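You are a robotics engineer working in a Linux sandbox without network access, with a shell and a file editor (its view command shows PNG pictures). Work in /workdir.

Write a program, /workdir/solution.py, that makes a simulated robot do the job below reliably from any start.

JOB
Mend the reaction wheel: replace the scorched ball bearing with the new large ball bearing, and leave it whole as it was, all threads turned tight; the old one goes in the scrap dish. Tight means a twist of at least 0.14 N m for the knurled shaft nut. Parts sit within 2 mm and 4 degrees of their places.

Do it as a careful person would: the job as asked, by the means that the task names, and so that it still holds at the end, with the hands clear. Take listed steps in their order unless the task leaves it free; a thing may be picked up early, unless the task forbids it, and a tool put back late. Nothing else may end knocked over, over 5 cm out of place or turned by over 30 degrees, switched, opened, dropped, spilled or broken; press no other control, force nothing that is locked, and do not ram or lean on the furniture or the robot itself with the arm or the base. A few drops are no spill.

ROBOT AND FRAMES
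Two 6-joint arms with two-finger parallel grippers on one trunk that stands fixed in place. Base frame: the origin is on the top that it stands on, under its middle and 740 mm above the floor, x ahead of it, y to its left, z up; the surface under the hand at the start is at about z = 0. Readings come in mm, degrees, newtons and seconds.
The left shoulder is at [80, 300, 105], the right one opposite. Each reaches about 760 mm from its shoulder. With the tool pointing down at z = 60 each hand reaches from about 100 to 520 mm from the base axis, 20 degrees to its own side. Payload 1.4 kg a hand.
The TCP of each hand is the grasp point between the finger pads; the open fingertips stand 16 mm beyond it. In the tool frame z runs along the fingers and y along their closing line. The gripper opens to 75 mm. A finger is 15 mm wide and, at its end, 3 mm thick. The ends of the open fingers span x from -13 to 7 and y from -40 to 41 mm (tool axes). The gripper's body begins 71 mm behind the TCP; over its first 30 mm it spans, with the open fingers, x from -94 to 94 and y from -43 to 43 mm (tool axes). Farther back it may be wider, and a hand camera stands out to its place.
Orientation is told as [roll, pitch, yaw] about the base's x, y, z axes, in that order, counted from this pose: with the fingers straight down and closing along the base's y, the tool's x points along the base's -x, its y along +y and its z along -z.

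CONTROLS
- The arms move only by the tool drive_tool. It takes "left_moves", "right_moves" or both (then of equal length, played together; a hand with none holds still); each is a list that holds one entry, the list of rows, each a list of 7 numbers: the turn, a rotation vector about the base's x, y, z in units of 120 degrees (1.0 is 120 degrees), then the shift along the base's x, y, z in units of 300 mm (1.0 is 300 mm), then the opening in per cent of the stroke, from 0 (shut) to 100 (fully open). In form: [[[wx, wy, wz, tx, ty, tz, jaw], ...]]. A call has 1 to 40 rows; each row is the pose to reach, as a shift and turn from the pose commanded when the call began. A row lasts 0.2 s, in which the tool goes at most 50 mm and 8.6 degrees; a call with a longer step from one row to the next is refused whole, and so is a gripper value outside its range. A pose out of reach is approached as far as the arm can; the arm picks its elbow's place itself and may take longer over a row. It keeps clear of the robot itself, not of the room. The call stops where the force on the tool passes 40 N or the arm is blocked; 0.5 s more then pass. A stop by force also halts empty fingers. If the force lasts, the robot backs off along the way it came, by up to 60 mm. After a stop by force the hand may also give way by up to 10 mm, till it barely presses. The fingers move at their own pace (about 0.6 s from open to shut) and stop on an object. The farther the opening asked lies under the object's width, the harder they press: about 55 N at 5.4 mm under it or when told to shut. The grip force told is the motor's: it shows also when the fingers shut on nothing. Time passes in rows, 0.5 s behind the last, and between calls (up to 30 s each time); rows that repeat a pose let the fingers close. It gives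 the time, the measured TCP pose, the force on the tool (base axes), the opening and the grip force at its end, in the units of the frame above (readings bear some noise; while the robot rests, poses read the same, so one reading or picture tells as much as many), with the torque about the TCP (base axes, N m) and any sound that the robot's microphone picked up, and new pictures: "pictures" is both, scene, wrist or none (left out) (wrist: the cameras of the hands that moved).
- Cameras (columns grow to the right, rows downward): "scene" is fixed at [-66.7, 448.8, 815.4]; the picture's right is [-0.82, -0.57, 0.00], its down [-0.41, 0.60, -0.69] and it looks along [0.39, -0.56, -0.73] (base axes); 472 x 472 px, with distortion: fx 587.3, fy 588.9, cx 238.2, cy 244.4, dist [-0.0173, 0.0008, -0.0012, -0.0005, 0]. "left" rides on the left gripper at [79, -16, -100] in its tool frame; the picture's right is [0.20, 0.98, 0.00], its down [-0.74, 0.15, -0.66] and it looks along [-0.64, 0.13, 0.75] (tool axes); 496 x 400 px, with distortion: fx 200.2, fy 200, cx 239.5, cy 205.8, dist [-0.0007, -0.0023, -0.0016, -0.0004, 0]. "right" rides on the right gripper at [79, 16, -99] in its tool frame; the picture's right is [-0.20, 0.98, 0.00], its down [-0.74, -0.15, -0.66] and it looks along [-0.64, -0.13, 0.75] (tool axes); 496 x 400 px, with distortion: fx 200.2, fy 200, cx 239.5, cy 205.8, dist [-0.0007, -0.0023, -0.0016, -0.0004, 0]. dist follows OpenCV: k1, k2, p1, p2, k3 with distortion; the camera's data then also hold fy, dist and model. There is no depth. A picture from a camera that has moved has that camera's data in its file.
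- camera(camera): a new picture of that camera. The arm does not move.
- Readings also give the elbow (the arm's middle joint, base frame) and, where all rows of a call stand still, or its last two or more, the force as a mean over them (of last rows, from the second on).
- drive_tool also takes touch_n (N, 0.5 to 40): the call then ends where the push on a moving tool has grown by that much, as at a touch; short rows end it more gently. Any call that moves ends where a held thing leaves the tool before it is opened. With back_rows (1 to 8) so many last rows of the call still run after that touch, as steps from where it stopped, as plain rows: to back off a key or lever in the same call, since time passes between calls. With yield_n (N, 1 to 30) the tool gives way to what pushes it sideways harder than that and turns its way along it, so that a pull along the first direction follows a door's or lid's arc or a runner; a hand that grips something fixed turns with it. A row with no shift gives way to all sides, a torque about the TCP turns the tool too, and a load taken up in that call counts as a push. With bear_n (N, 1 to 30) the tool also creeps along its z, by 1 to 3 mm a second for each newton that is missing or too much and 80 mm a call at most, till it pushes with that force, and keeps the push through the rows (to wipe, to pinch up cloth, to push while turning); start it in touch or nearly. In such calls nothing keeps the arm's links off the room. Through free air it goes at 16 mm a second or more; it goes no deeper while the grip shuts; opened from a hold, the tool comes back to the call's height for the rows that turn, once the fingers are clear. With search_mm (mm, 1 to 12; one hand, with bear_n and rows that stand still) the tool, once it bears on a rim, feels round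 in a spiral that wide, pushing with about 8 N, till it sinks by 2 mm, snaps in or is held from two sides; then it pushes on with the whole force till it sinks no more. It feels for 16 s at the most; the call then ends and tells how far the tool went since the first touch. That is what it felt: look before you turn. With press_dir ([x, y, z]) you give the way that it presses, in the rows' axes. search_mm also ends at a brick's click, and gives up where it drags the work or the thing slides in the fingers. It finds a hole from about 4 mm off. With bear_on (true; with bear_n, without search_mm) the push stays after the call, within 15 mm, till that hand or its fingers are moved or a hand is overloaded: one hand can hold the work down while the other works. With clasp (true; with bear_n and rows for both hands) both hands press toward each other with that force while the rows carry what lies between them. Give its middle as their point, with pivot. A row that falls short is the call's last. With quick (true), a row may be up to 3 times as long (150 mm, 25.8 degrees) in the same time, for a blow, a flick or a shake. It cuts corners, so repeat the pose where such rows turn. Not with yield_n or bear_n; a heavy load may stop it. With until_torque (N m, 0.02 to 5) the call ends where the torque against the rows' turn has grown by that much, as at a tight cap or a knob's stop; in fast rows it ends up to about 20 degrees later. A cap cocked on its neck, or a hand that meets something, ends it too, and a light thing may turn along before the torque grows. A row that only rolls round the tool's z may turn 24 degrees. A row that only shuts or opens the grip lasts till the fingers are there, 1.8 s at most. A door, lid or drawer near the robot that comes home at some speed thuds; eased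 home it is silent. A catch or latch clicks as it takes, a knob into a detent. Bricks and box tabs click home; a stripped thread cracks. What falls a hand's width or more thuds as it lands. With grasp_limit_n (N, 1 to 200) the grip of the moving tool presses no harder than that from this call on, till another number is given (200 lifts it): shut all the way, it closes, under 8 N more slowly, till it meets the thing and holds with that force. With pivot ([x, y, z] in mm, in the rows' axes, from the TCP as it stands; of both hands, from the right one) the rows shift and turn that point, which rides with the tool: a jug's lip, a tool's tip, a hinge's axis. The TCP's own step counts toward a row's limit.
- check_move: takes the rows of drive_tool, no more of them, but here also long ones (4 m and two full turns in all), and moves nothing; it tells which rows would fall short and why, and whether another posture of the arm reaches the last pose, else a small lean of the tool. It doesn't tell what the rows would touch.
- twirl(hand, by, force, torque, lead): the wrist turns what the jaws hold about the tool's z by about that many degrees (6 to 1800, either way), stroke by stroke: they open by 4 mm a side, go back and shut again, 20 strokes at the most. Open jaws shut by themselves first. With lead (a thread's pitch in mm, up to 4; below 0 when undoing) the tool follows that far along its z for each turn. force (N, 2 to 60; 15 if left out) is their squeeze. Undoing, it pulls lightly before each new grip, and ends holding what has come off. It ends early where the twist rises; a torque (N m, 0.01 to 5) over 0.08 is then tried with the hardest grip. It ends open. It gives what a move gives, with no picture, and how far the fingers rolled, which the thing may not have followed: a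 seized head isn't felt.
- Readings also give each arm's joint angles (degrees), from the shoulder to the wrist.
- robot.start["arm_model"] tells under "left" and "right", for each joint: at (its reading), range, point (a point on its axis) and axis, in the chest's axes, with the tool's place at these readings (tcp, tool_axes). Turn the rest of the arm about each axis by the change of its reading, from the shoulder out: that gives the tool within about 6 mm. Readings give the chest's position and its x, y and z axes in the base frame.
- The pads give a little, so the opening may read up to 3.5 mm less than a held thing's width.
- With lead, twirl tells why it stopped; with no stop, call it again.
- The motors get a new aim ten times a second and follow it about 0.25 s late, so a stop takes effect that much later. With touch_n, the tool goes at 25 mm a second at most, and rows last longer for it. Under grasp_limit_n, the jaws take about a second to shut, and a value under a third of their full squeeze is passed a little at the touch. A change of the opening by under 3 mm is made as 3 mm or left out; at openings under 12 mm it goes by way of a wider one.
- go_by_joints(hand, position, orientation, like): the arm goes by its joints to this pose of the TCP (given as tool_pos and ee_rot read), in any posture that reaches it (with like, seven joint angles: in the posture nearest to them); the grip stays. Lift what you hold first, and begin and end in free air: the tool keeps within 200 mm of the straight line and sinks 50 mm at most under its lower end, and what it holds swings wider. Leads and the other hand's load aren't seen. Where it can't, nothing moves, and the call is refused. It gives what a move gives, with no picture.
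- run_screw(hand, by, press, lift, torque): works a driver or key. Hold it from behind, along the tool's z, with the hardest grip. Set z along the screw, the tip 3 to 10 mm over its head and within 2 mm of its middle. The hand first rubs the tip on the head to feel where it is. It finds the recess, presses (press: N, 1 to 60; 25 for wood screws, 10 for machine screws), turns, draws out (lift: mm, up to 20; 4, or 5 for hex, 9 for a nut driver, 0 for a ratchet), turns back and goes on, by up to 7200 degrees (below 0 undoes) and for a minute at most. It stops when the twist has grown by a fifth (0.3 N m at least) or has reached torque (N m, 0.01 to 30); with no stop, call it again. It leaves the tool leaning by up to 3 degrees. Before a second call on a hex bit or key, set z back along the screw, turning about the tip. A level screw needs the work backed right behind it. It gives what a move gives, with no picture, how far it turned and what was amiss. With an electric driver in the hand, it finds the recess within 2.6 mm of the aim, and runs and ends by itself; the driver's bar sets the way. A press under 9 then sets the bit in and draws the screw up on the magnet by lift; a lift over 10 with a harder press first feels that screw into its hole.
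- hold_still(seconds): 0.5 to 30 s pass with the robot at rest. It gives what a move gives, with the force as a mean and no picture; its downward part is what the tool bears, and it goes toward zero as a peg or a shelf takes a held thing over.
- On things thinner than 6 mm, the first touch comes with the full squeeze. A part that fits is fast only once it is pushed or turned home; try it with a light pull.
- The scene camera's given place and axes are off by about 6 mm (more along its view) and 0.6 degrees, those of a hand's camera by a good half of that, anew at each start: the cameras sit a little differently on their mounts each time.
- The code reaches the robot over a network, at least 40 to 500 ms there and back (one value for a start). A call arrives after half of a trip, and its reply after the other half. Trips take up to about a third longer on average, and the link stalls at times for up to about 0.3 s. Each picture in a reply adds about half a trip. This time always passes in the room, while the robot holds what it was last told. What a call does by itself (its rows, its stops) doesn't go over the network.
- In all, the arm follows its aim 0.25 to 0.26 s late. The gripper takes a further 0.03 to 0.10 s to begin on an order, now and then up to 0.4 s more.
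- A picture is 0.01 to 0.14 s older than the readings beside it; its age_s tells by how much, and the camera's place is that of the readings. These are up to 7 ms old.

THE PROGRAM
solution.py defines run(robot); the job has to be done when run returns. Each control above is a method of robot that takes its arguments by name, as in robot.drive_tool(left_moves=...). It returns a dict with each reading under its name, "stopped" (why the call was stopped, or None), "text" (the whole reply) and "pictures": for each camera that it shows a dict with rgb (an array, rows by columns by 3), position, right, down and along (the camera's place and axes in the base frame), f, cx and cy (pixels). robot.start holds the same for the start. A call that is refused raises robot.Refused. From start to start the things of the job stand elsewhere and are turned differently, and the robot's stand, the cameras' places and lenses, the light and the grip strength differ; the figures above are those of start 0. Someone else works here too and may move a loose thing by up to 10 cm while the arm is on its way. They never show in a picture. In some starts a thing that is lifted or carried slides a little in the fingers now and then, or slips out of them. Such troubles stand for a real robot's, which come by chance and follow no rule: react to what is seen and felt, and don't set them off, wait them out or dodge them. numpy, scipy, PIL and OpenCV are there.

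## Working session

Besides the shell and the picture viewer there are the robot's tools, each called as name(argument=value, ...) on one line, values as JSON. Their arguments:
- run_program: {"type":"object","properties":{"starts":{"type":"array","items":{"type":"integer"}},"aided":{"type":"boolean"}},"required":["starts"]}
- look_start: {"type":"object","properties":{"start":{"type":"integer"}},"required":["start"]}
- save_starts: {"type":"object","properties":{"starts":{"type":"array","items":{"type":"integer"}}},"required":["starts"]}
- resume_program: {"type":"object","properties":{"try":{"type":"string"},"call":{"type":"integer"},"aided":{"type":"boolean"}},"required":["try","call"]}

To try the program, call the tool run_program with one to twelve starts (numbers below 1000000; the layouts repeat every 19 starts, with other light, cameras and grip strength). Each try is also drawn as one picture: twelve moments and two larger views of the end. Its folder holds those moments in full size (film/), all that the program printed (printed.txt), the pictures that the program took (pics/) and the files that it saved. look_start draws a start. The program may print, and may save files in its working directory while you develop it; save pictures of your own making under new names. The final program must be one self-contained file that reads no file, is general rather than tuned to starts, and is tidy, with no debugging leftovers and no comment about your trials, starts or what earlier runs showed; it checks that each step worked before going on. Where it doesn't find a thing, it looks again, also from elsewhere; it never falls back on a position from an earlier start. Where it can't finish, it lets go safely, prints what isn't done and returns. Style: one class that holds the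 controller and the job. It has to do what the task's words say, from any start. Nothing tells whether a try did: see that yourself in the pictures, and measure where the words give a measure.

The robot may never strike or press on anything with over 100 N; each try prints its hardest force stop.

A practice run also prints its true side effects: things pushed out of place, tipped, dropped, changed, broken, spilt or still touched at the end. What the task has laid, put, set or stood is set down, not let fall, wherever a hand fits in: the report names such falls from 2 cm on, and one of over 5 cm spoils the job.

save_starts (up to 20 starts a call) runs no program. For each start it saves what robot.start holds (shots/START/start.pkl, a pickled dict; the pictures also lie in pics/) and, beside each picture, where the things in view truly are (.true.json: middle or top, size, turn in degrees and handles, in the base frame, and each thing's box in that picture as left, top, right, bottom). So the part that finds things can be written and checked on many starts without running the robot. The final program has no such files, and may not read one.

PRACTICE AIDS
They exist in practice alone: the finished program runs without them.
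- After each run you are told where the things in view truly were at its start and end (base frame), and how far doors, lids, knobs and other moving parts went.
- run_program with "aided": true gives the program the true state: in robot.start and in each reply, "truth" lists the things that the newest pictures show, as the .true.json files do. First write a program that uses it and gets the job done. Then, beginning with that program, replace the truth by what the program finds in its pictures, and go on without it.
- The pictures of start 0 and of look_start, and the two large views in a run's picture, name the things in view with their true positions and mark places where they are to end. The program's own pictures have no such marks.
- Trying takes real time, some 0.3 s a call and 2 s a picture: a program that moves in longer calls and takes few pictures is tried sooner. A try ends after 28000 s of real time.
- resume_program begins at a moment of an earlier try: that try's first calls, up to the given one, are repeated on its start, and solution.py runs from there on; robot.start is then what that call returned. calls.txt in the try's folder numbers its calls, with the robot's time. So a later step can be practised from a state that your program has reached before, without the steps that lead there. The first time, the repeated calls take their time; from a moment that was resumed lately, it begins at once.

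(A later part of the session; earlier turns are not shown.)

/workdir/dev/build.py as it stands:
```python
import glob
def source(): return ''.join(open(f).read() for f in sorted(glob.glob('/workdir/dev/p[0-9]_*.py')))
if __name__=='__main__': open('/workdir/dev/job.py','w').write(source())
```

```bash
cd /workdir; grep -v "reg True" runs/012_start0/printed.txt | cut -c1-190 | head -112; tail -3 runs/012_start0/calls.txt
```

```text
== find: checkpoint 0 t=0 bias [0.00 0.00 0.00 0.00 0.00 0.00] lag [0.45 0.70 0.60 0.30 0.50 0.65] err [0.0 0.0 0.0 0.0 0.0 0.0] jig [0.0 0.0 0.0] {}
   TRUTH large bal [-88 -120] z0 tilt0 | wheel cov [0 0] z18 tilt0 | scrap dis [50 -290] z0 tilt0
   !! 2 None ['taken']
 3 t6 go [264.9 300.0 200.0] miss [0.8 -0.7 0.4 -0.4 0.2 0.0] F [0.9 0.0 0.5] Tz -0.01 w 75.1 {'jaw': 75}
 4 t9 go [240.9 396.2 200.0] miss [-0.3 -1.3 0.2 0.2 -0.3 0.7] F [0.0 -0.6 -0.5] Tz 0.01 w 75.1 {'jaw': 75}
 5 t13 go [237.4 197.5 200.0] miss [1.0 0.9 0.0 0.3 0.2 -0.6] F [1.1 0.0 0.6] Tz -0.02 w 75.1 {'jaw': 75}
 6 t15 go [177.5 132.1 200.0] miss [-1.3 0.6 -0.6 0.2 0.1 -0.3] F [0.1 0.1 -0.6] Tz 0.01 w 75.1 {'jaw': 75}
 7 t18 go [95.5 98.1 200.0] miss [0.3 -0.7 0.3 -0.2 0.1 0.1] F [0.9 -0.7 1.2] Tz 0.02 w 75.1 {'jaw': 75}
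     reg False 
     reg False 
     fit new bearing 6 0.10 at [284.83 -12.47 0.44] tilt [-0.0 0.0] moved [1.1 -11.0 0.4 -0.0 -0.0] sd [2.14 1.70 1.84 0.30 0.30]
     fit new bearing 60 1.00 at [-87.29 -117.91 -6.32] tilt [-0.1 -0.2] moved [0.8 -6.0 -6.3 0.2 -0.1] sd [0.18 1.15 1.19 0.28 0.28]
     fit new bearing 51 0.85 at [-87.85 -118.09 -0.84] tilt [0.0 0.0] moved [-0.2 -0.7 -0.8 -0.0 0.0] sd [0.41 1.33 1.52 0.29 0.29]
     fit new bearing 31 0.52 at [-88.90 -119.00 1.62] tilt [-0.0 0.1] moved [-1.0 2.1 1.6 -0.1 -0.0] sd [0.76 1.45 1.72 0.29 0.30]
== cover off: checkpoint 7 t=18 bias [0.01 0.04 -0.06 0.07 -0.13 -0.05] lag [0.37 0.35 0.30 0.23 0.31 0.38] err [-0.0 0.3 -0.2 2.7 1.3 1.2] jig [263.4 83.1 1.2] {'dish': '[47 -278]', 'new be
   TRUTH large bal [-88 -120] z0 tilt0 | wheel cov [0 0] z18 tilt0 | scrap dis [50 -290] z0 tilt0
 8 t25 go [-1.1 1.3 128.4] miss [2.0 -2.1 0.8 -0.3 -0.0 0.4] F [-1.8 1.1 -0.9] Tz 0.05 w 45.9 
 9 t26 go [-1.1 1.3 128.4] miss [0.8 -1.2 -0.1 -0.0 0.0 -0.0] F [0.2 1.8 0.2] Tz -0.03 w 45.9 
 10 t28 go [-1.1 1.3 104.9] miss [0.2 -0.1 -0.2 -0.1 -0.2 -0.1] F [-0.3 0.4 0.9] Tz 0.03 w 45.9 
 11 jaw 0 -> 28.9 55.0 moved [0.2 -0.2 0.0 -0.0 0.0 -0.0]
 12 t31 go [-1.3 1.3 107.2] miss [-0.1 0.1 0.8 0.0 -0.0 0.0] F [-0.5 0.4 -9.1] Tz 0.02 w 28.9 {'push': 5}
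   !! 13 None ['heard: pop']
 13 t33 go [-1.3 1.3 107.2] miss [-2.3 2.6 -21.6 2.3 2.1 0.1] F [-0.5 -0.1 -1.6] Tz -0.03 w 28.9 {'push': 11}
 14 t35 go [-1.3 1.3 174.2] miss [-1.2 1.5 -2.0 0.4 0.4 0.0] F [-1.6 1.8 -2.9] Tz -0.02 w 28.9 
 15 t39 go [17.6 174.4 107.2] miss [-1.2 -1.6 -2.2 -0.2 0.4 -0.2] F [0.5 -1.0 0.2] Tz 0.01 w 28.9 
     fit cover 57 0.69 at [19.01 175.73 27.12] tilt [-0.1 -0.1] moved [-1.6 0.1 3.0 0.3 -0.0] sd [0.11 0.07 0.13 0.11 0.12]
 16 t40 go [18.9 175.5 90.2] miss [0.7 -0.3 1.4 0.1 -0.2 -0.0] F [2.1 0.3 2.0] Tz 0.07 w 28.9 
 17 t42 go [18.9 175.5 82.7] miss [1.2 0.0 -5.1 -0.0 -0.1 0.1] F [2.0 -1.2 10.9] Tz -0.02 w 28.9 {'push': -4.0}
 18 jaw 42 -> 42.1 0.0 moved [-0.4 0.1 0.7 0.0 0.1 -0.0]
 19 t44 go [18.9 175.5 111.7] miss [-2.1 0.7 -0.3 0.0 -0.0 0.0] F [-0.9 0.3 -1.9] Tz -0.02 w 42.1 
== nut off: checkpoint 19 t=44 bias [0.13 0.10 -0.09 -0.08 -0.35 0.05] lag [0.39 0.63 0.50 0.30 0.27 0.36] err [-0.0 0.4 -0.4 2.7 0.7 0.3] jig [261.8 80.0 0.3] {'dish': '[53 -275]', 'new bea
   TRUTH large bal [-88 -120] z0 tilt0 | wheel cov [18 174] z0 tilt0 | scrap dis [50 -290] z0 tilt0 | flywheel [0 0] z27 tilt0 | small bal [0 0] z54 tilt0 | knurled s [0 0] z65 tilt0
 20 t48 go [-0.7 0.7 105.5] miss [1.0 1.5 1.2 0.3 -0.3 -0.3] F [-1.0 0.7 0.2] Tz 0.04 w 45.1 
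 21 t51 go [0.9 0.4 101.5] miss [0.3 -0.0 -0.0 -0.0 -0.1 -0.6] F [0.8 -2.0 1.3] Tz 0.01 w 45.1 
 22 t52 go [0.9 0.4 84.0] miss [0.8 -0.8 0.2 0.0 -0.0 0.3] F [0.5 0.9 1.8] Tz 0.01 w 45.1 {'jaw': 44}
     nut height -0.67 guess 0.00
 23 t53 go [0.9 0.4 83.3] miss [1.7 -0.8 2.1 -0.2 -0.2 0.4] F [-0.9 2.6 -2.0] Tz -0.07 w 45.1 
     nut height -0.1 guess 0.00
 24 t55 go [0.9 0.4 83.9] miss [-0.7 1.0 -1.3 0.1 -0.0 -0.1] F [-1.0 0.4 -1.8] Tz 0.00 w 45.1 
     nut height -0.2 guess 0.00
 25 t56 go [0.9 0.4 83.8] miss [-0.7 0.6 -1.3 0.4 0.2 -0.1] F [0.8 -1.3 1.3] Tz 0.00 w 45.1 
     nut height -0.33 guess 0.00
 26 jaw 0 -> 26.7 54.8 moved [-0.5 1.0 -0.3 0.2 0.1 0.0]
 27 t62 go [-0.2 -1.4 85.8] miss [0.7 0.4 0.6 0.2 -0.1 0.4] F [3.1 -2.0 0.3] Tz -0.08 w 26.7 
 28 t66 go [0.9 0.4 84.4] miss [0.3 0.5 -0.9 0.0 -0.0 0.1] F [1.2 -2.8 -0.2] Tz 0.05 w 43.5 {'jaw': 44}
     nut height 0.37 guess 0.44
 29 jaw 0 -> 26.5 54.9 moved [0.3 0.8 0.1 0.2 0.1 0.1]
 30 t72 go [-0.3 -1.7 86.4] miss [0.1 -0.4 0.6 0.2 -0.1 0.2] F [3.0 -1.7 -0.6] Tz -0.09 w 26.2 
 31 t77 go [0.9 0.4 85.1] miss [0.1 0.4 0.6 -0.1 -0.1 0.1] F [1.3 -2.2 0.4] Tz 0.01 w 44.3 {'jaw': 44}
     nut height 1.41 guess 1.14
 32 t78 go [0.9 0.4 85.4] miss [0.4 0.2 -0.5 0.3 -0.0 0.1] F [1.1 -1.5 0.0] Tz -0.03 w 44.3 
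     nut height 1.22 guess 1.14
 33 jaw 0 -> 26.7 55.2 moved [-0.2 0.5 -0.5 0.1 0.0 0.0]
 34 t84 go [0.1 -1.2 86.1] miss [0.3 0.1 0.8 0.1 -0.4 0.8] F [0.7 0.2 0.8] Tz -0.04 w 26.7 
 35 t88 go [0.9 0.4 86.0] miss [-0.1 -0.2 0.9 -0.2 0.1 -0.2] F [0.3 -1.9 0.2] Tz -0.01 w 43.7 {'jaw': 44}
     nut height 1.94 guess 1.98
 36 jaw 0 -> 26.7 55.9 moved [0.1 0.6 -0.0 0.1 0.1 -0.3]
 37 t94 go [-0.1 -1.5 86.0] miss [0.2 0.3 0.6 0.2 -0.4 0.3] F [3.2 -1.0 -0.1] Tz -0.07 w 26.7 
 38 t98 go [0.9 0.4 86.7] miss [-0.0 -0.2 0.3 -0.1 -0.1 -0.1] F [0.9 -2.7 0.2] Tz 0.02 w 43.5 {'jaw': 44}
     nut height 2.65 guess 2.70
 39 jaw 0 -> 26.2 55.0 moved [0.1 0.4 0.0 0.1 -0.0 -0.3]
 40 t104 go [-0.3 -1.6 87.3] miss [-0.1 0.0 0.8 0.1 -0.3 0.3] F [3.3 -0.5 1.1] Tz -0.11 w 26.2 
 41 t109 go [0.9 0.4 87.4] miss [-0.3 0.4 -0.1 0.1 0.2 0.2] F [1.3 -1.6 0.2] Tz 0.05 w 44.3 {'jaw': 44}
     nut height 3.41 guess 3.41
 42 jaw 0 -> 26.7 54.4 moved [-0.2 0.8 -0.1 0.2 0.1 0.1]
 43 t115 go [-0.1 -1.1 88.0] miss [0.0 0.2 0.4 0.0 -0.3 0.2] F [4.5 -0.4 0.0] Tz -0.11 w 26.7 
 44 t120 go [0.9 0.4 88.2] miss [-0.0 0.3 -1.0 -0.1 -0.1 0.2] F [1.3 -1.5 0.6] Tz 0.05 w 43.7 {'jaw': 44}
     nut height 4.36 guess 4.18
 45 jaw 0 -> 26.7 54.6 moved [-0.1 0.7 -0.1 -0.0 -0.0 0.1]
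 46 t126 go [-0.1 -1.1 89.6] miss [0.0 0.2 0.5 0.2 -0.2 0.4] F [3.9 -2.3 1.7] Tz -0.06 w 26.7 
 47 t127 go [-0.1 -1.1 89.6] miss [0.2 0.6 -0.1 0.2 -0.4 0.0] F [2.6 -0.6 -4.1] Tz -0.03 w 26.7 {'push': 4.5}
 48 t128 go [-0.1 -1.1 89.6] miss [0.3 0.5 0.5 0.2 -0.4 0.0] F [4.5 -1.9 0.1] Tz -0.07 w 26.7 
 49 t133 go [0.9 0.4 89.1] miss [0.2 0.5 -0.4 0.1 0.1 -0.0] F [1.0 -1.2 1.3] Tz 0.04 w 43.5 {'jaw': 44}
     nut height 5.09 guess 5.13
 50 jaw 0 -> 26.2 54.7 moved [-0.3 0.8 0.7 -0.2 -0.1 0.0]
 51 t138 go [0.0 -0.9 91.2] miss [0.8 0.8 0.8 0.4 -0.4 0.8] F [1.5 -1.9 -0.9] Tz -0.07 w 26.2 
 52 t140 go [0.0 -0.9 91.2] miss [0.6 0.9 -0.1 0.5 -0.4 0.4] F [1.8 0.1 -9.1] Tz -0.05 w 26.2 {'push': 4.5}
 53 t141 go [0.0 -0.9 91.2] miss [0.6 0.7 0.7 0.4 -0.3 0.5] F [0.7 -0.4 -1.8] Tz -0.01 w 26.2 
 54 t146 go [0.9 0.4 89.9] miss [-0.3 -0.3 0.6 -0.1 -0.1 0.1] F [0.1 -2.1 0.1] Tz 0.03 w 44.3 {'jaw': 44}
     nut height 5.77 guess 5.85
 55 jaw 0 -> 26.7 54.8 moved [-0.0 0.2 0.3 -0.0 -0.0 -0.0]
 56 t151 go [-0.1 -1.2 90.1] miss [0.5 0.3 0.7 0.4 -0.3 0.2] F [2.5 -1.7 0.7] Tz -0.07 w 26.7 
 57 t152 go [-0.1 -1.2 90.1] miss [0.5 0.7 0.2 0.5 -0.3 0.2] F [-0.8 0.1 -7.8] Tz 0.00 w 26.7 {'push': 4.5}
 58 t154 go [-0.1 -1.2 90.1] miss [0.7 0.6 0.4 0.3 -0.3 0.2] F [2.2 -0.8 -3.7] Tz 0.00 w 26.7 
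 59 t158 go [0.9 0.4 90.5] miss [-0.8 0.5 -0.4 0.1 0.1 -0.3] F [0.7 -2.0 -0.5] Tz 0.01 w 43.7 {'jaw': 44}
     nut height 6.54 guess 6.53
 60 t160 go [0.9 0.4 90.5] miss [0.3 -0.7 -0.7 0.2 0.1 0.2] F [1.8 -1.6 1.2] Tz 0.01 w 43.7 
     nut height 6.73 guess 6.53
 61 jaw 0 -> 26.7 55.4 moved [-0.1 -0.0 -0.3 -0.1 -0.0 -0.2]
 62 t165 go [0.2 -0.6 91.6] miss [0.3 0.5 0.2 0.0 -0.4 0.4] F [2.1 -1.1 0.6] Tz -0.06 w 26.7 
 63 t167 go [0.2 -0.6 91.6] miss [-1.4 3.1 -5.3 1.4 0.8 0.0] F [1.5 0.0 -1.3] Tz -0.05 w 26.7 {'push': 4.5}
 64 t168 go [0.2 -0.6 106.1] miss [-0.4 1.9 0.5 0.4 -0.3 0.0] F [-0.8 0.3 0.5] Tz 0.02 w 26.7 
 65 t171 go [-0.6 0.0 106.1] miss [0.1 -0.4 0.3 -0.3 0.1 -0.2] F [-0.6 0.8 -1.7] Tz 0.03 w 26.7 
 66 t174 go [-118.2 5.7 39.1] miss [3.3 -1.1 -0.6 0.1 -0.2 0.4] F [-0.3 0.2 1.1] Tz 0.00 w 26.7 
     fit nut 37 0.58 at [-117.67 4.88 17.73] tilt [-1.3 1.3] moved [1.4 -2.7 -2.9 -1.9 -1.4] sd [0.18 0.21 0.30 0.76 0.80]
 67 t175 go [-118.5 7.7 28.0] miss [0.1 -0.8 0.9 -0.5 0.1 -0.1] F [-0.3 0.6 0.0] Tz 0.04 w 26.7 
 68 t176 go [-118.5 7.7 20.5] miss [-0.8 0.2 0.7 -0.2 -0.1 0.2] F [-0.8 -1.4 6.9] Tz 0.03 w 26.7 {'push': -2.0}
 69 jaw 40 -> 39.7 0.0 moved [-0.1 0.3 -0.7 -0.0 -0.0 -0.0]
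 70 t179 go [-118.5 7.7 45.5] miss [-0.7 0.2 -1.0 0.1 0.0 0.1] F [0.5 1.3 -1.1] Tz -0.03 w 39.7 
== flywheel off: checkpoint 70 t=179 bias [-0.29 0.14 -0.09 -0.18 -0.07 -0.20] lag [0.39 0.62 0.36 0.33 0.39 0.65] err [-0.0 0.4 -0.2 2.5 1.0 0.6] jig [262.0 80.4 0.4] {'dish': '[52 -275]', 
   TRUTH large bal [-88 -120] z0 tilt0 | wheel cov [18 174] z0 tilt0 | scrap dis [50 -290] z0 tilt0 | flywheel [0 0] z27 tilt0 | small bal [0 0] z54 tilt0 | knurled s [-116 9] z0 tilt0
 71 t182 go [-0.7 0.7 99.0] miss [-2.5 0.5 1.0 0.1 0.0 -0.3] F [-0.6 -1.9 0.5] Tz 0.00 w 58.6 
 72 t184 go [-0.7 0.7 57.0] miss [-0.5 -0.4 -1.4 0.2 0.0 -0.1] F [-0.1 0.3 1.0] Tz -0.02 w 58.6 
 73 t186 go [-0.7 0.7 57.0] miss [-0.9 -1.6 0.9 -0.2 -0.2 -0.4] F [0.2 0.8 1.7] Tz -0.02 w 58.6 
 74 t187 go [-0.7 0.7 57.0] miss [-0.8 -0.1 0.6 -0.1 0.2 0.1] F [1.9 -1.5 -0.2] Tz -0.09 w 58.6 
 75 jaw 0 -> 41.3 55.3 moved [-0.1 0.1 -0.1 0.0 0.0 0.0]
 76 t191 go [-0.4 0.9 57.7] miss [0.5 -0.6 0.4 -0.1 -0.1 -0.0] F [1.5 1.0 -12.4] Tz 0.02 w 41.3 {'push': 5}
 77 t192 go [-0.4 0.9 57.7] miss [0.3 -0.4 -0.1 -0.1 -0.1 -0.0] F [0.8 0.8 -16.1] Tz 0.03 w 41.3 {'push': 11}
 78 t194 go [-0.4 0.9 57.7] miss [0.3 -0.4 -2.0 -0.1 -0.1 -0.0] F [0.6 1.5 -18.3] Tz 0.04 w 41.3 {'push': 17}
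 79 t195 go [-0.4 0.9 57.7] miss [-0.3 0.6 -28.3 2.1 1.9 0.0] F [0.1 0.1 -4.8] Tz 0.02 w 41.3 {'push': 23}
 80 t197 go [-0.4 0.9 111.7] miss [0.0 0.2 -1.2 0.2 0.2 0.6] F [-0.5 0.3 -3.5] Tz 0.01 w 41.3 
 81 t204 go [-15.4 344.6 48.7] miss [1.5 -3.4 -1.6 -0.6 -0.0 -0.6] F [0.4 -0.4 -2.4] Tz -0.02 w 41.3 
93 226.9 s drive_tool
94 228.4 s drive_tool
95 231.0 s drive_tool
```

View /workdir/runs/012_start0/film.png

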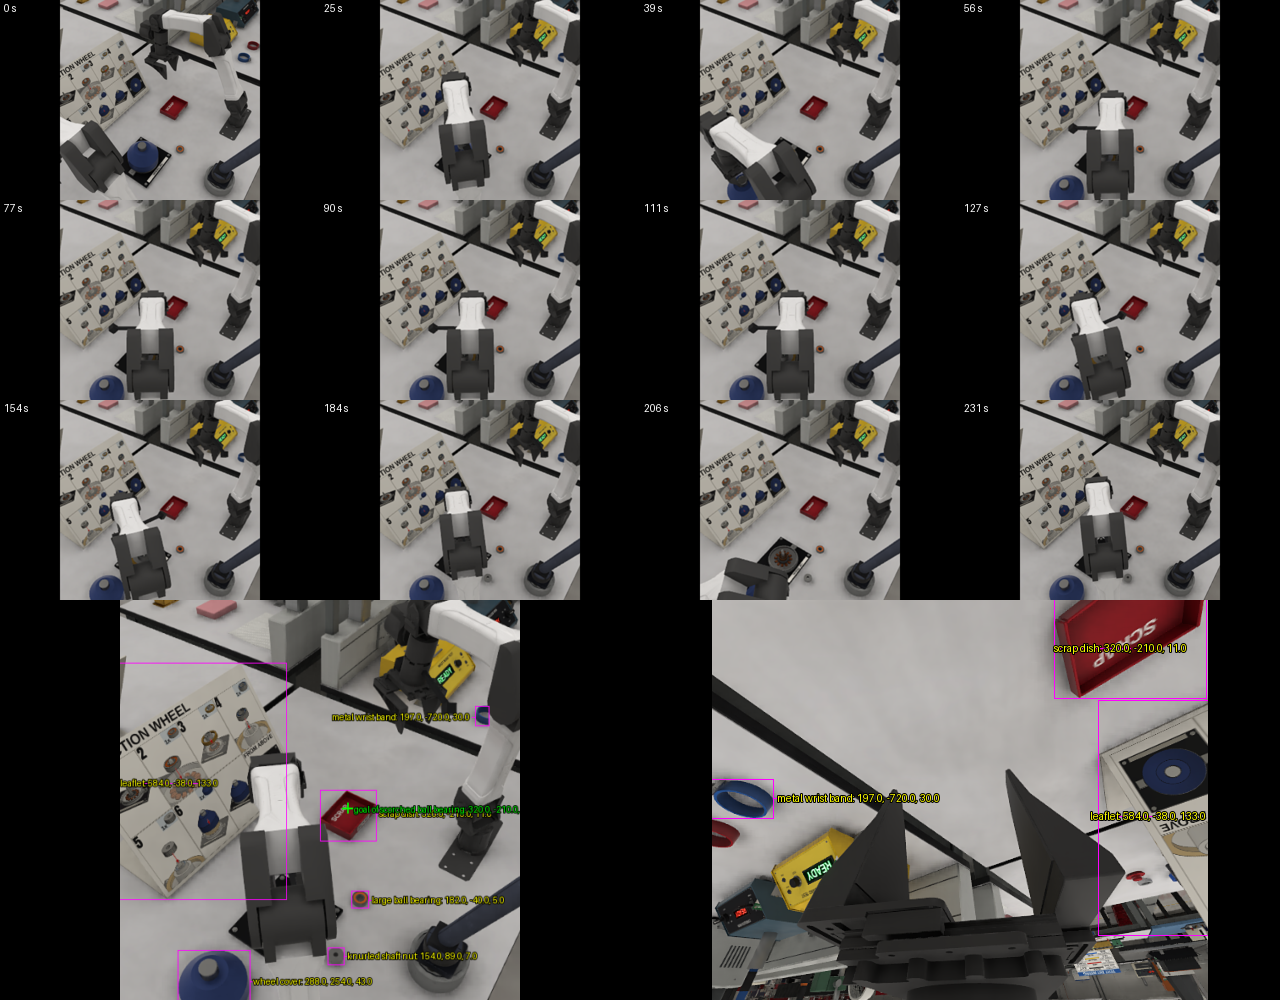

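```bash
cd /workdir; ls; ls dev; wc -l dev/*.py; cat dev/mk.py; cat dev/dbg.py
```

```text
dev
pics
runs
shots
solution.py
start0
__pycache__
build.py
dbg.py
job.py
mk.py
mont.py
off.py
old
p0_head.py
p1_arm.py
p2_eye.py
p3_hand.py
p4_job.py
p9_main.py
plot.py
     3 dev/build.py
    68 dev/dbg.py
   949 dev/job.py
     8 dev/mk.py
    17 dev/mont.py
    24 dev/off.py
   137 dev/p0_head.py
   189 dev/p1_arm.py
   309 dev/p2_eye.py
   123 dev/p3_hand.py
   173 dev/p4_job.py
    18 dev/p9_main.py
    14 dev/plot.py
  2032 total
"""python3 dev/mk.py [resume=RUN:CALL] [stop=NAME] [extra=FILE] [final]"""
import sys; sys.path.insert(0,'/workdir/dev')
import build
a=dict(x.split('=') if '=' in x else (x,1) for x in sys.argv[1:]); src=build.source()
if 'final' not in a:
    r=a.get('resume'); r=r and (r.split(':')[0],int(r.split(':')[1]))
    src+='\n\nextra=None\n'+(open(a['extra']).read() if 'extra' in a else '')+f"\nimport sys; sys.path.insert(0,'/workdir/dev')\nimport dbg\nrun=dbg.make(globals(),{r!r},{a.get('stop')!r},extra)\n"
open('/workdir/solution.py','w').write(src); compile(src,'s','exec')
"""development wrapper: logging, checkpoints, resuming"""
import sys,pickle,types,os,traceback,copy,json
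import numpy as np
np.set_printoptions(precision=2,suppress=True,linewidth=220)
def f(a,n=1): return '['+' '.join(f'{x:.{n}f}' for x in np.ravel(a))+']'
def make(G,resume=None,stop=None,extra=None):
    W=G['WheelMender']; gap=G['gap']
    class Dev(W):
        n=0
        def __init__(s,robot):
            s.views=[]; s.true={}
            if resume:
                s.__dict__.update(pickle.load(open(f'/workdir/runs/{resume[0]}/ck_{resume[1]}.pkl','rb'))); s.robot=robot; s.now['pictures']={}
            else: W.__init__(s,robot); s.note(robot.start)
        def note(s,o):
            for t in o.get('truth',[]) or []:
                if 'centre' in t: s.true[t['name']]=t
        def call(s,control,**k):
            o=W.call(s,control,**k); s.n+=1; s.note(o)
            ex=[l for l in o['text'].split('\n') if not l.startswith(('left_','right_','clock','chest','left joints','right joints','truth','{','picture'))and l.strip()]
            ex=[l[:160] for l in ex if 'png' not in l]
            if ex or o['stopped']: print('   !!',s.n,o['stopped'],ex)
            return o
        def rel(s,T): return (np.linalg.inv(s.jig)@T)[:3,3]
        def go(s,*goals,**k):
            r=W.go(s,*goals,**k); o=s.now
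            print(f" {s.n} t{o['clock']:.0f} go",f(s.rel(goals[-1])),'miss',f(gap(goals[-1],s.tool)),'F',f(o[s.hand+'_contact_force']),'Tz %.2f w %.1f'%(o[s.hand+'_ft_torque'][2],s.width),{a:b for a,b in k.items() if a in('push','jaw')} or '')
            return r
        def set_jaw(s,w,**k):
            T=s.tool; r=W.set_jaw(s,w,**k); print(f" {s.n} jaw",w,'->',s.width,s.now[s.hand+'_grip_force'],'moved',f(gap(s.tool,T))); return r
        def register(s,v,*a):
            T=np.linalg.inv(s.jig)@s.true_chain(v.q)[0]; r=W.register(s,v,*a)
            print('     reg',r,f(gap(np.linalg.inv(s.jig)@v.tool,T),2) if r else '')
            d=copy.copy(v); d.image=v.image.astype(np.float16); d.held=copy.deepcopy(v.held); d.jig=s.jig; d.n=s.n; d.mount=s.mount.copy(); d.true=copy.deepcopy(s.true); d.stack=list(s.stack); s.views.append(d)
            return r
        def fit_part(s,v,name,T,*a,**k):
            r=W.fit_part(s,v,name,T,*a,**k); z=r.pose[:3,2]
            print('     fit',name,r.count,'%.2f'%r.share,'at',f(s.rel(r.pose),2),'tilt',f(np.degrees(z[:2])),'moved',f(gap(r.pose,T)[:5]),'sd',f(np.sqrt(np.diag(r.doubt))[:5],2)); return r
        def nut_height(s,v,g):
            r=W.nut_height(s,v,g); print('     nut height',r and round(r,2),'guess %.2f'%g); return r
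        def truths(s):
            o=s.true.get('wheel0') or s.true.get('wheel cover')
            if o:
                s.true.setdefault('wheel0',o)
                print('   TRUTH',' | '.join(f"{n[:9]} {f(np.array(t['centre'][:2])-o['centre'][:2],0)} z{t['foot_top_z'][0]:.0f} tilt{t['tilt']}" for n,t in s.true.items() if n[:4] not in('leaf','whee','meta','wris') or n=='wheel cover'))
        def check(s,name):
            d={k:v for k,v in s.__dict__.items() if k not in('robot','views')}; d['now']={k:v for k,v in s.now.items() if k!='pictures'}
            pickle.dump(d,open(f'ck_{s.n}.pkl','wb')); print(f"== {name}: checkpoint {s.n} t={s.now['clock']:.0f} bias",f(s.bias,2),'lag',f(s.lag,2),'err',f(s.error[:6]),'jig',f(s.error[18:]),{k:f(s.rel(v)[:2],0) for k,v in s.places.items()}); s.truths()
        def steps(s):
            out=[]; on=not resume; 
            def wrap(i,name,fn):
                def g():
                    s.stage=i; s.check(name); fn()
                return name,g
            for i,(name,fn) in enumerate(W.steps(s)):
                if name==stop: break
                if not resume or i>=s.stage: out.append(wrap(i,name,fn))
            s.last_stage=i+(name!=stop)
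            return out
    def run(robot):
        m=Dev(robot)
        try:
            if extra is None or not getattr(extra,'only',0): m.work(); m.stage=m.last_stage
            if extra: m.check('extra'); extra(m)
            m.check('end')
        except Exception: traceback.print_exc(file=sys.stdout); m.check('failed')
        finally: pickle.dump(m.views,open('views.pkl','wb'))
    return run
```

```bash
cd /workdir; cat dev/p0_head.py dev/p1_arm.py
```

```text
"""Mend the reaction wheel: swap its scorched ball bearing for the new one.

Lengths are in mm, angles in degrees, forces in N. A pose is a 4 x 4 matrix in the base frame, and
a twist is a shift and a rotation vector about the pose's own origin, both along the base's axes.
"""
from types import SimpleNamespace

import cv2
import numpy as np
from scipy import ndimage
from scipy.spatial.transform import Rotation

UP = np.array([0.0, 0.0, 1.0])
DOWN = np.diag([-1.0, 1.0, -1.0])

# Joints: spring rate in N mm per degree, the lag that friction causes, the gears' play each way.
STIFFNESS = np.array([1400.0, 1400.0, 1400.0, 175.0, 175.0, 87.0])
FRICTION = np.array([0.45, 0.7, 0.6, 0.3, 0.5, 0.65])
BACKLASH = np.array([0.15, 0, 0, 0, 0.1, 0.15])

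# Hand, in tool axes. A finger's y counts outward from its pad.
FINGER_EDGE = np.array([[-32.9, 0, -20], [-6.06, 0, 16], [7, 0, 16], [7, 2.72, 16],
                        [7, 7.5, -11.2], [7, 23.7, -50]])
FINGER_SECTIONS = [(16, -6.1, 2.8), (-11.2, -26.4, 7.5), (-60, -63, 28)]  # z, least x, thickness
BODY = [(-94, 5), (-45, 45), (-190, -66)]
CAMERA_BODY = [(55, 105), (-38, 38), (-135, -76)]
PAD_MIDDLE = np.array([-1.0, 0.0, 10.0])

# Weights on linear red, green and blue that bring a colour out.
LIGHT = np.array([1, 1, 1], np.float32) / 3
WARM = np.array([1, 0, -1], np.float32)
BLUE = -WARM


def warm_hue(low, high, least):
    """A test for colours between red (0) and yellow (1) that are at least that strong."""
    return lambda r, g, b: ((r - b > least) & (r > 1.8 * b)
                            & (g - b > low * (r - b)) & (g - b < high * (r - b)))


def is_blue(r, g, b):
    return (b - r > 0.04) & (b > 1.7 * r)


def is_grey(r, g, b):
    return (np.abs(r - b) < 0.2 * g) & (g > 0.05) & (g < 0.42)


# profile: (height, radius) from the foot up; top: the whole height; seat: the foot's height in the
# wheel. width: the diameter that is gripped; toe: the fingertips' height over the foot in a grip.
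# rings: (height, radius, side) of round edges, side being 1 where the channel rises outward by at
# least step; slope: how steeply the face falls away at them; rim: the side for the silhouette.
PARTS = {
    'cover': SimpleNamespace(
        profile=[(0, 56.5), (34, 56.5), (68, 30), (86, 15)], top=86, seat=18, width=30, toe=70.5,
        weight=2.5, colour=is_blue, channel=BLUE, step=0.012, slope=1.4, rim=0,
        rings=[(34.2, 56.45, -1), (68.3, 30, 1)]),
    'nut': SimpleNamespace(
        profile=[(0, 14), (14, 14)], top=14, seat=65, width=28, toe=2.5,
        weight=0.5, colour=is_grey, channel=LIGHT, step=0.015, slope=0, rim=1,
        rings=[(14.1, 4.4, 1)]),
    'small bearing': SimpleNamespace(
        profile=[(0, 14), (10, 14)], top=10, seat=54, width=28, toe=1,
        weight=0.3, colour=is_blue, channel=BLUE, step=0.02, slope=0, rim=0,
        rings=[(10.3, 8.6, 1), (10.3, 11.2, -1)]),
    'flywheel': SimpleNamespace(
        profile=[(0, 47), (14.5, 47), (37, 14)], top=37, seat=27, width=43, toe=14,
        weight=4.3, colour=warm_hue(0.35, 0.7, 0.05), channel=WARM, step=0.03, slope=0, rim=0,
        rings=[(14.5, 38, 1), (14.5, 46.95, -1)]),
    'old bearing': SimpleNamespace(
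        profile=[(0, 16), (10, 16)], top=10, seat=26, width=32, toe=1,
        weight=0.4, colour=warm_hue(0.1, 0.45, 0.015), channel=WARM, step=0.012, slope=0, rim=-1,
        rings=[]),
    'new bearing': SimpleNamespace(
        profile=[(0, 16), (10, 16)], top=10, seat=26, width=32, toe=1,
        weight=0.4, colour=warm_hue(0.09, 0.35, 0.25), channel=WARM, step=0.12, slope=0, rim=0,
        rings=[(10.3, 8.9, 1), (10.3, 12.87, -1)]),
}
DISH = SimpleNamespace(colour=warm_hue(-0.15, 0.08, 0.07), size=(80, 110), top=22, floor=4)
PLATE = np.array([[75.0, -80], [75, 80], [-75, 80], [-75, -80]])
LABEL = np.array([[-61.5, -60], [-72.3, -60], [-72.3, 60], [-61.5, 60]])
PLATE_TOP = 8.0
TRAY = [(8, 57), (24, 57), (36, 16), (76, 5)]
SHAFT_TIP = 75.0
PITCH = 1.25
STROKE = 110.0  # the hand rolls this far each way to turn the nut
WIDE_REACHES = (12, 8, 5, 3, 2, 1.5)  # pixels searched for edges while the arm's errors are unknown


def turn(vector):
    return cv2.Rodrigues(np.radians(np.asarray(vector, float)))[0]


def pose(position, rotation=np.eye(3)):
    result = np.eye(4)
    result[:3, :3], result[:3, 3] = rotation, position
    return result


def carry(frame, points):
    return np.asarray(points, float) @ frame[:3, :3].T + frame[:3, 3]


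def nudge(frame, twist):
    return pose(frame[:3, 3] + twist[:3], turn(twist[3:]) @ frame[:3, :3])


def gap(goal, frame):
    """The twist that takes frame to goal."""
    spin = Rotation.from_matrix(goal[:3, :3] @ frame[:3, :3].T).as_rotvec(degrees=True)
    return np.r_[goal[:3, 3] - frame[:3, 3], spin]


def unit(vectors):
    return vectors / (np.linalg.norm(vectors, axis=-1, keepdims=True) + 1e-12)


def circle(height, radius, count=64):
    angles = np.arange(count) * 2 * np.pi / count
    return np.c_[radius * np.cos(angles), radius * np.sin(angles), np.full(count, float(height))]


def solid(profile):
    return np.vstack([circle(height, radius) for height, radius in profile])


def box(spans):
    return np.array(np.meshgrid(*spans), float).reshape(3, -1).T


def stroke(start, end, count):
    """Points along a straight edge, each with the edge's direction."""
    start, end = np.asarray(start, float), np.asarray(end, float)
    points = start + np.linspace(0.1, 0.9, count)[:, None] * (end - start)
    return np.c_[points, np.tile(unit(end - start), (count, 1))]


class WheelMender:
    """One arm does the job. Its camera tells where the hand and the parts truly are."""

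    def __init__(self, robot):
        self.robot = robot
        self.now = dict(robot.start)
        self.model = robot.start['arm_model']
        self.hand = 'left'
        self.held = None
        self.places = {}
        self.stack = ['old bearing', 'flywheel', 'small bearing', 'nut', 'cover']
        self.learn_arm()

    # ---------------------------------------------------------------- the arm's model

    def learn_arm(self):
        model = self.model[self.hand]
        chest = pose(self.now['chest position'], np.transpose(self.now['chest axes']))
        self.moving = np.linalg.norm(model['axis'], axis=1) > 0.5
        self.home = np.array(model['at'])[self.moving]
        self.limits = np.array(model['range'])[self.moving] + [2.5, -2.5]
        self.points = carry(chest, model['point'])[self.moving]
        self.axes = unit(np.array(model['axis'])[self.moving] @ chest[:3, :3].T)
        tool_axes = Rotation.from_matrix(np.transpose(model['tool_axes'])).as_matrix()
        self.tool_home = chest @ pose(model['tcp'], tool_axes)
        self.column = self.points[0, :2]
        self.aim = self.read_pose(self.hand)
        self.jaw = self.now[self.hand + '_width']
        self.bias, self.lag = np.zeros(6), FRICTION.copy()
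        self.force = np.zeros(3)
        # Unknowns: joint zeros, the hand's twist on its flange, a local rest, the jig's x, y, yaw.
        self.error = np.zeros(21)
        self.doubt = np.diag(np.square([1, 1, 1, 2.5, 2.5, 2.5] + [0.7] * 3 + [0.4] * 3
                                       + [1] * 3 + [0.3] * 3 + [40, 40, 10]))
        self.mount = None
        self.q = np.array(self.now[self.hand + '_joint angles'])[self.moving]
        self.read_joints()
        self.q_seen = self.q

    def read_pose(self, hand):
        spin = Rotation.from_euler('xyz', self.now[hand + '_ee_rot'], degrees=True).as_matrix()
        return pose(self.now[hand + '_tool_pos'], spin @ DOWN)

    def read_joints(self):
        """The links' angles: the motors' (from the tool's finer reading) less the gears' play."""
        rough = np.array(self.now[self.hand + '_joint angles'])[self.moving]
        motors = self.solve(self.read_pose(self.hand), rough, self.chain)[0]
        self.q = np.clip(self.q, motors - BACKLASH, motors + BACKLASH)
        self.width = self.now[self.hand + '_width']

    def chain(self, q):
        """The tool's pose as the motors tell it, and its twist per degree of each joint."""
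        frame, points, axes = np.eye(4), [], []
        for axis, point, angle in zip(self.axes, self.points, q - self.home):
            points.append(carry(frame, point))
            axes.append(frame[:3, :3] @ axis)
            spin = turn(axis * angle)
            frame = frame @ pose(point - spin @ point, spin)
        tool = frame @ self.tool_home
        return tool, np.c_[np.radians(np.cross(axes, tool[:3, 3] - points)), axes].T

    def true_chain(self, q):
        tool, jacobian = self.chain(q + self.error[:6])
        mount = self.error[6:12].reshape(2, 3) @ tool[:3, :3].T
        return nudge(tool, mount.ravel() + self.error[12:18]), jacobian

    @property
    def tool(self):
        return self.true_chain(self.q)[0]

    @property
    def jig(self):
        return pose([*self.error[18:20], 0], turn(UP * self.error[20]))

    def solve(self, goal, q, chain=None):
        """Joint angles for a pose, and whether the arm can take them."""
        weight = np.array([1, 1, 1, 3.5, 3.5, 3.5])
        for _ in range(30):
            tool, jacobian = (chain or self.true_chain)(q)
            miss = gap(goal, tool) * weight
            if np.abs(miss).max() < 0.01:
                return q, bool(np.all((q > self.limits[:, 0]) & (q < self.limits[:, 1])))
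            slope = jacobian * weight[:, None]
            step = np.linalg.solve(slope.T @ slope + 0.003 * np.eye(6), slope.T @ miss)
            q = q + step * min(1, 25 / np.abs(step).max())
        return q, False

    def bearing_of(self, point):
        """The direction of a point as seen from the arm's column."""
        return np.degrees(np.arctan2(point[1] - self.column[1], point[0] - self.column[0]))

    def around(self, direction, distance, height):
        return np.r_[self.column, height] + turn(UP * direction)[:, 0] * distance

    def joints_for(self, goal):
        """Joint angles for a pose with the elbow up, or None if it is out of reach."""
        direction = self.bearing_of(goal[:3, 3])
        heading = turn(-UP * direction) @ goal[:3, 1]
        seed = np.array([self.home[0] + direction * self.axes[0, 2], 20, 95, 65, 90, 0])
        seed[5] = np.degrees(np.arctan2(-heading[0], heading[1]))
        q, good = self.solve(goal, seed)
        return q if good else None

    # ---------------------------------------------------------------- moving

    def call(self, control, **arguments):
        reply = getattr(self.robot, control)(**arguments)
        self.now.update({'pictures': {}, 'stopped': None, **reply})
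        self.read_joints()
        return reply

    def drive(self, aims, **options):
        """Send commanded poses as rows; tell whether all of them were played."""
        while aims:
            batch, aims = aims[:40], aims[40:]
            twists = [gap(aim, self.aim) for aim in batch]
            rows = [[*(t[3:] / 120), *(t[:3] / 300), min(self.jaw / 0.75, 100.0)] for t in twists]
            extra = dict(options, pictures='none') if aims else options
            reply = self.call('drive_tool', **{self.hand + '_moves': [np.array(rows).tolist()]},
                              **extra)
            if reply['stopped'] or any('out of reach' in key for key in reply):
                self.aim = self.read_pose(self.hand)
                return False
            self.aim = batch[-1]
        return True

    def between(self, start, end, share):
        """Joint angles part way along a path that swings evenly round the arm's column."""
        q = start + share * (end - start)
        ends = [self.true_chain(angles)[0][:3, 3] for angles in (start, end)]
        polar = np.array([[self.bearing_of(p), np.linalg.norm(p[:2] - self.column), p[2]]
                          for p in ends])
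        goal = pose(self.around(*(polar[0] + share * (polar[1] - polar[0]))),
                    self.true_chain(q)[0][:3, :3])
        exact, good = self.solve(goal, q)
        return exact if good else q

    def go(self, *goals, jaw=None, push=0.0, speed=200.0, spin=35.0, free=True, **options):
        """Take the hand through true poses, bearing what it holds and pushing upward by push.

        The command leads each joint by its friction and by what its spring gives under the load.
        After a move through free air, what is still missing corrects that lead.
        """
        path, lifts = [self.q], [self.force]
        force = UP * (push + (PARTS[self.held.name].weight if self.held else 0))
        for goal in goals:
            start, end = path[-1], self.solve(goal, path[-1])
            end = end[0] if end[1] else self.joints_for(goal)
            if end is None:
                raise RuntimeError('a place is out of reach')
            twist = gap(goal, self.true_chain(start)[0])
            swing = max(np.linalg.norm(twist[3:]), abs(end[5] - start[5]))
            seconds = 1.6 * max(np.linalg.norm(twist[:3]) / speed, swing / spin,
                                np.linalg.norm(force - lifts[-1]) / 30)
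            count = max(int(np.ceil(seconds / 0.2)), 1)
            shares = (1 - np.cos(np.pi * np.arange(1, count + 1) / count)) / 2
            path += [self.between(start, end, share) for share in shares]
            lifts += [lifts[-1] + share * (force - lifts[-1]) for share in shares]

        def give(q, lift):
            return np.degrees(self.chain(q)[1][:3].T @ lift) / STIFFNESS

        lead = self.solve(self.aim, self.q, self.chain)[0] - self.q - give(self.q, self.force)
        side = np.clip((lead - self.bias) / self.lag, -1, 1)
        aims = []
        if jaw is not None and jaw != self.jaw:
            self.jaw, aims = jaw, [self.aim]
        for before, q, lift in zip(path, path[1:], lifts[1:]):
            side = np.clip(side + (q - before) / 0.05, -1, 1)
            angles = q + self.bias + side * self.lag + give(q, lift)
            aim = self.chain(np.clip(angles, *(self.limits + [-2, 2]).T))[0]
            last = aims[-1] if aims else self.aim
            twist = gap(aim, last)
            longest = 3 if options.get('quick') else 1
            count = int(max(np.linalg.norm(twist[:3]) / 48, np.linalg.norm(twist[3:]) / 8.3)
                        / longest) + 1
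            aims += [nudge(last, twist * k / count) for k in range(1, count + 1)]
        self.force, self.q = force, path[max(len(path) - 4, 0)]
        done = self.drive(aims, **options)
        if done and free:
            miss = np.clip(path[-1] - self.q, -0.6, 0.6) * (np.abs(side) > 0.99)
            self.bias += 0.45 * miss
            self.lag = np.clip(self.lag + 0.25 * side * miss, FRICTION / 2, FRICTION * 2)
        return done

    def set_jaw(self, width, **options):
        self.jaw = width
        return self.drive([self.aim], **options)
```

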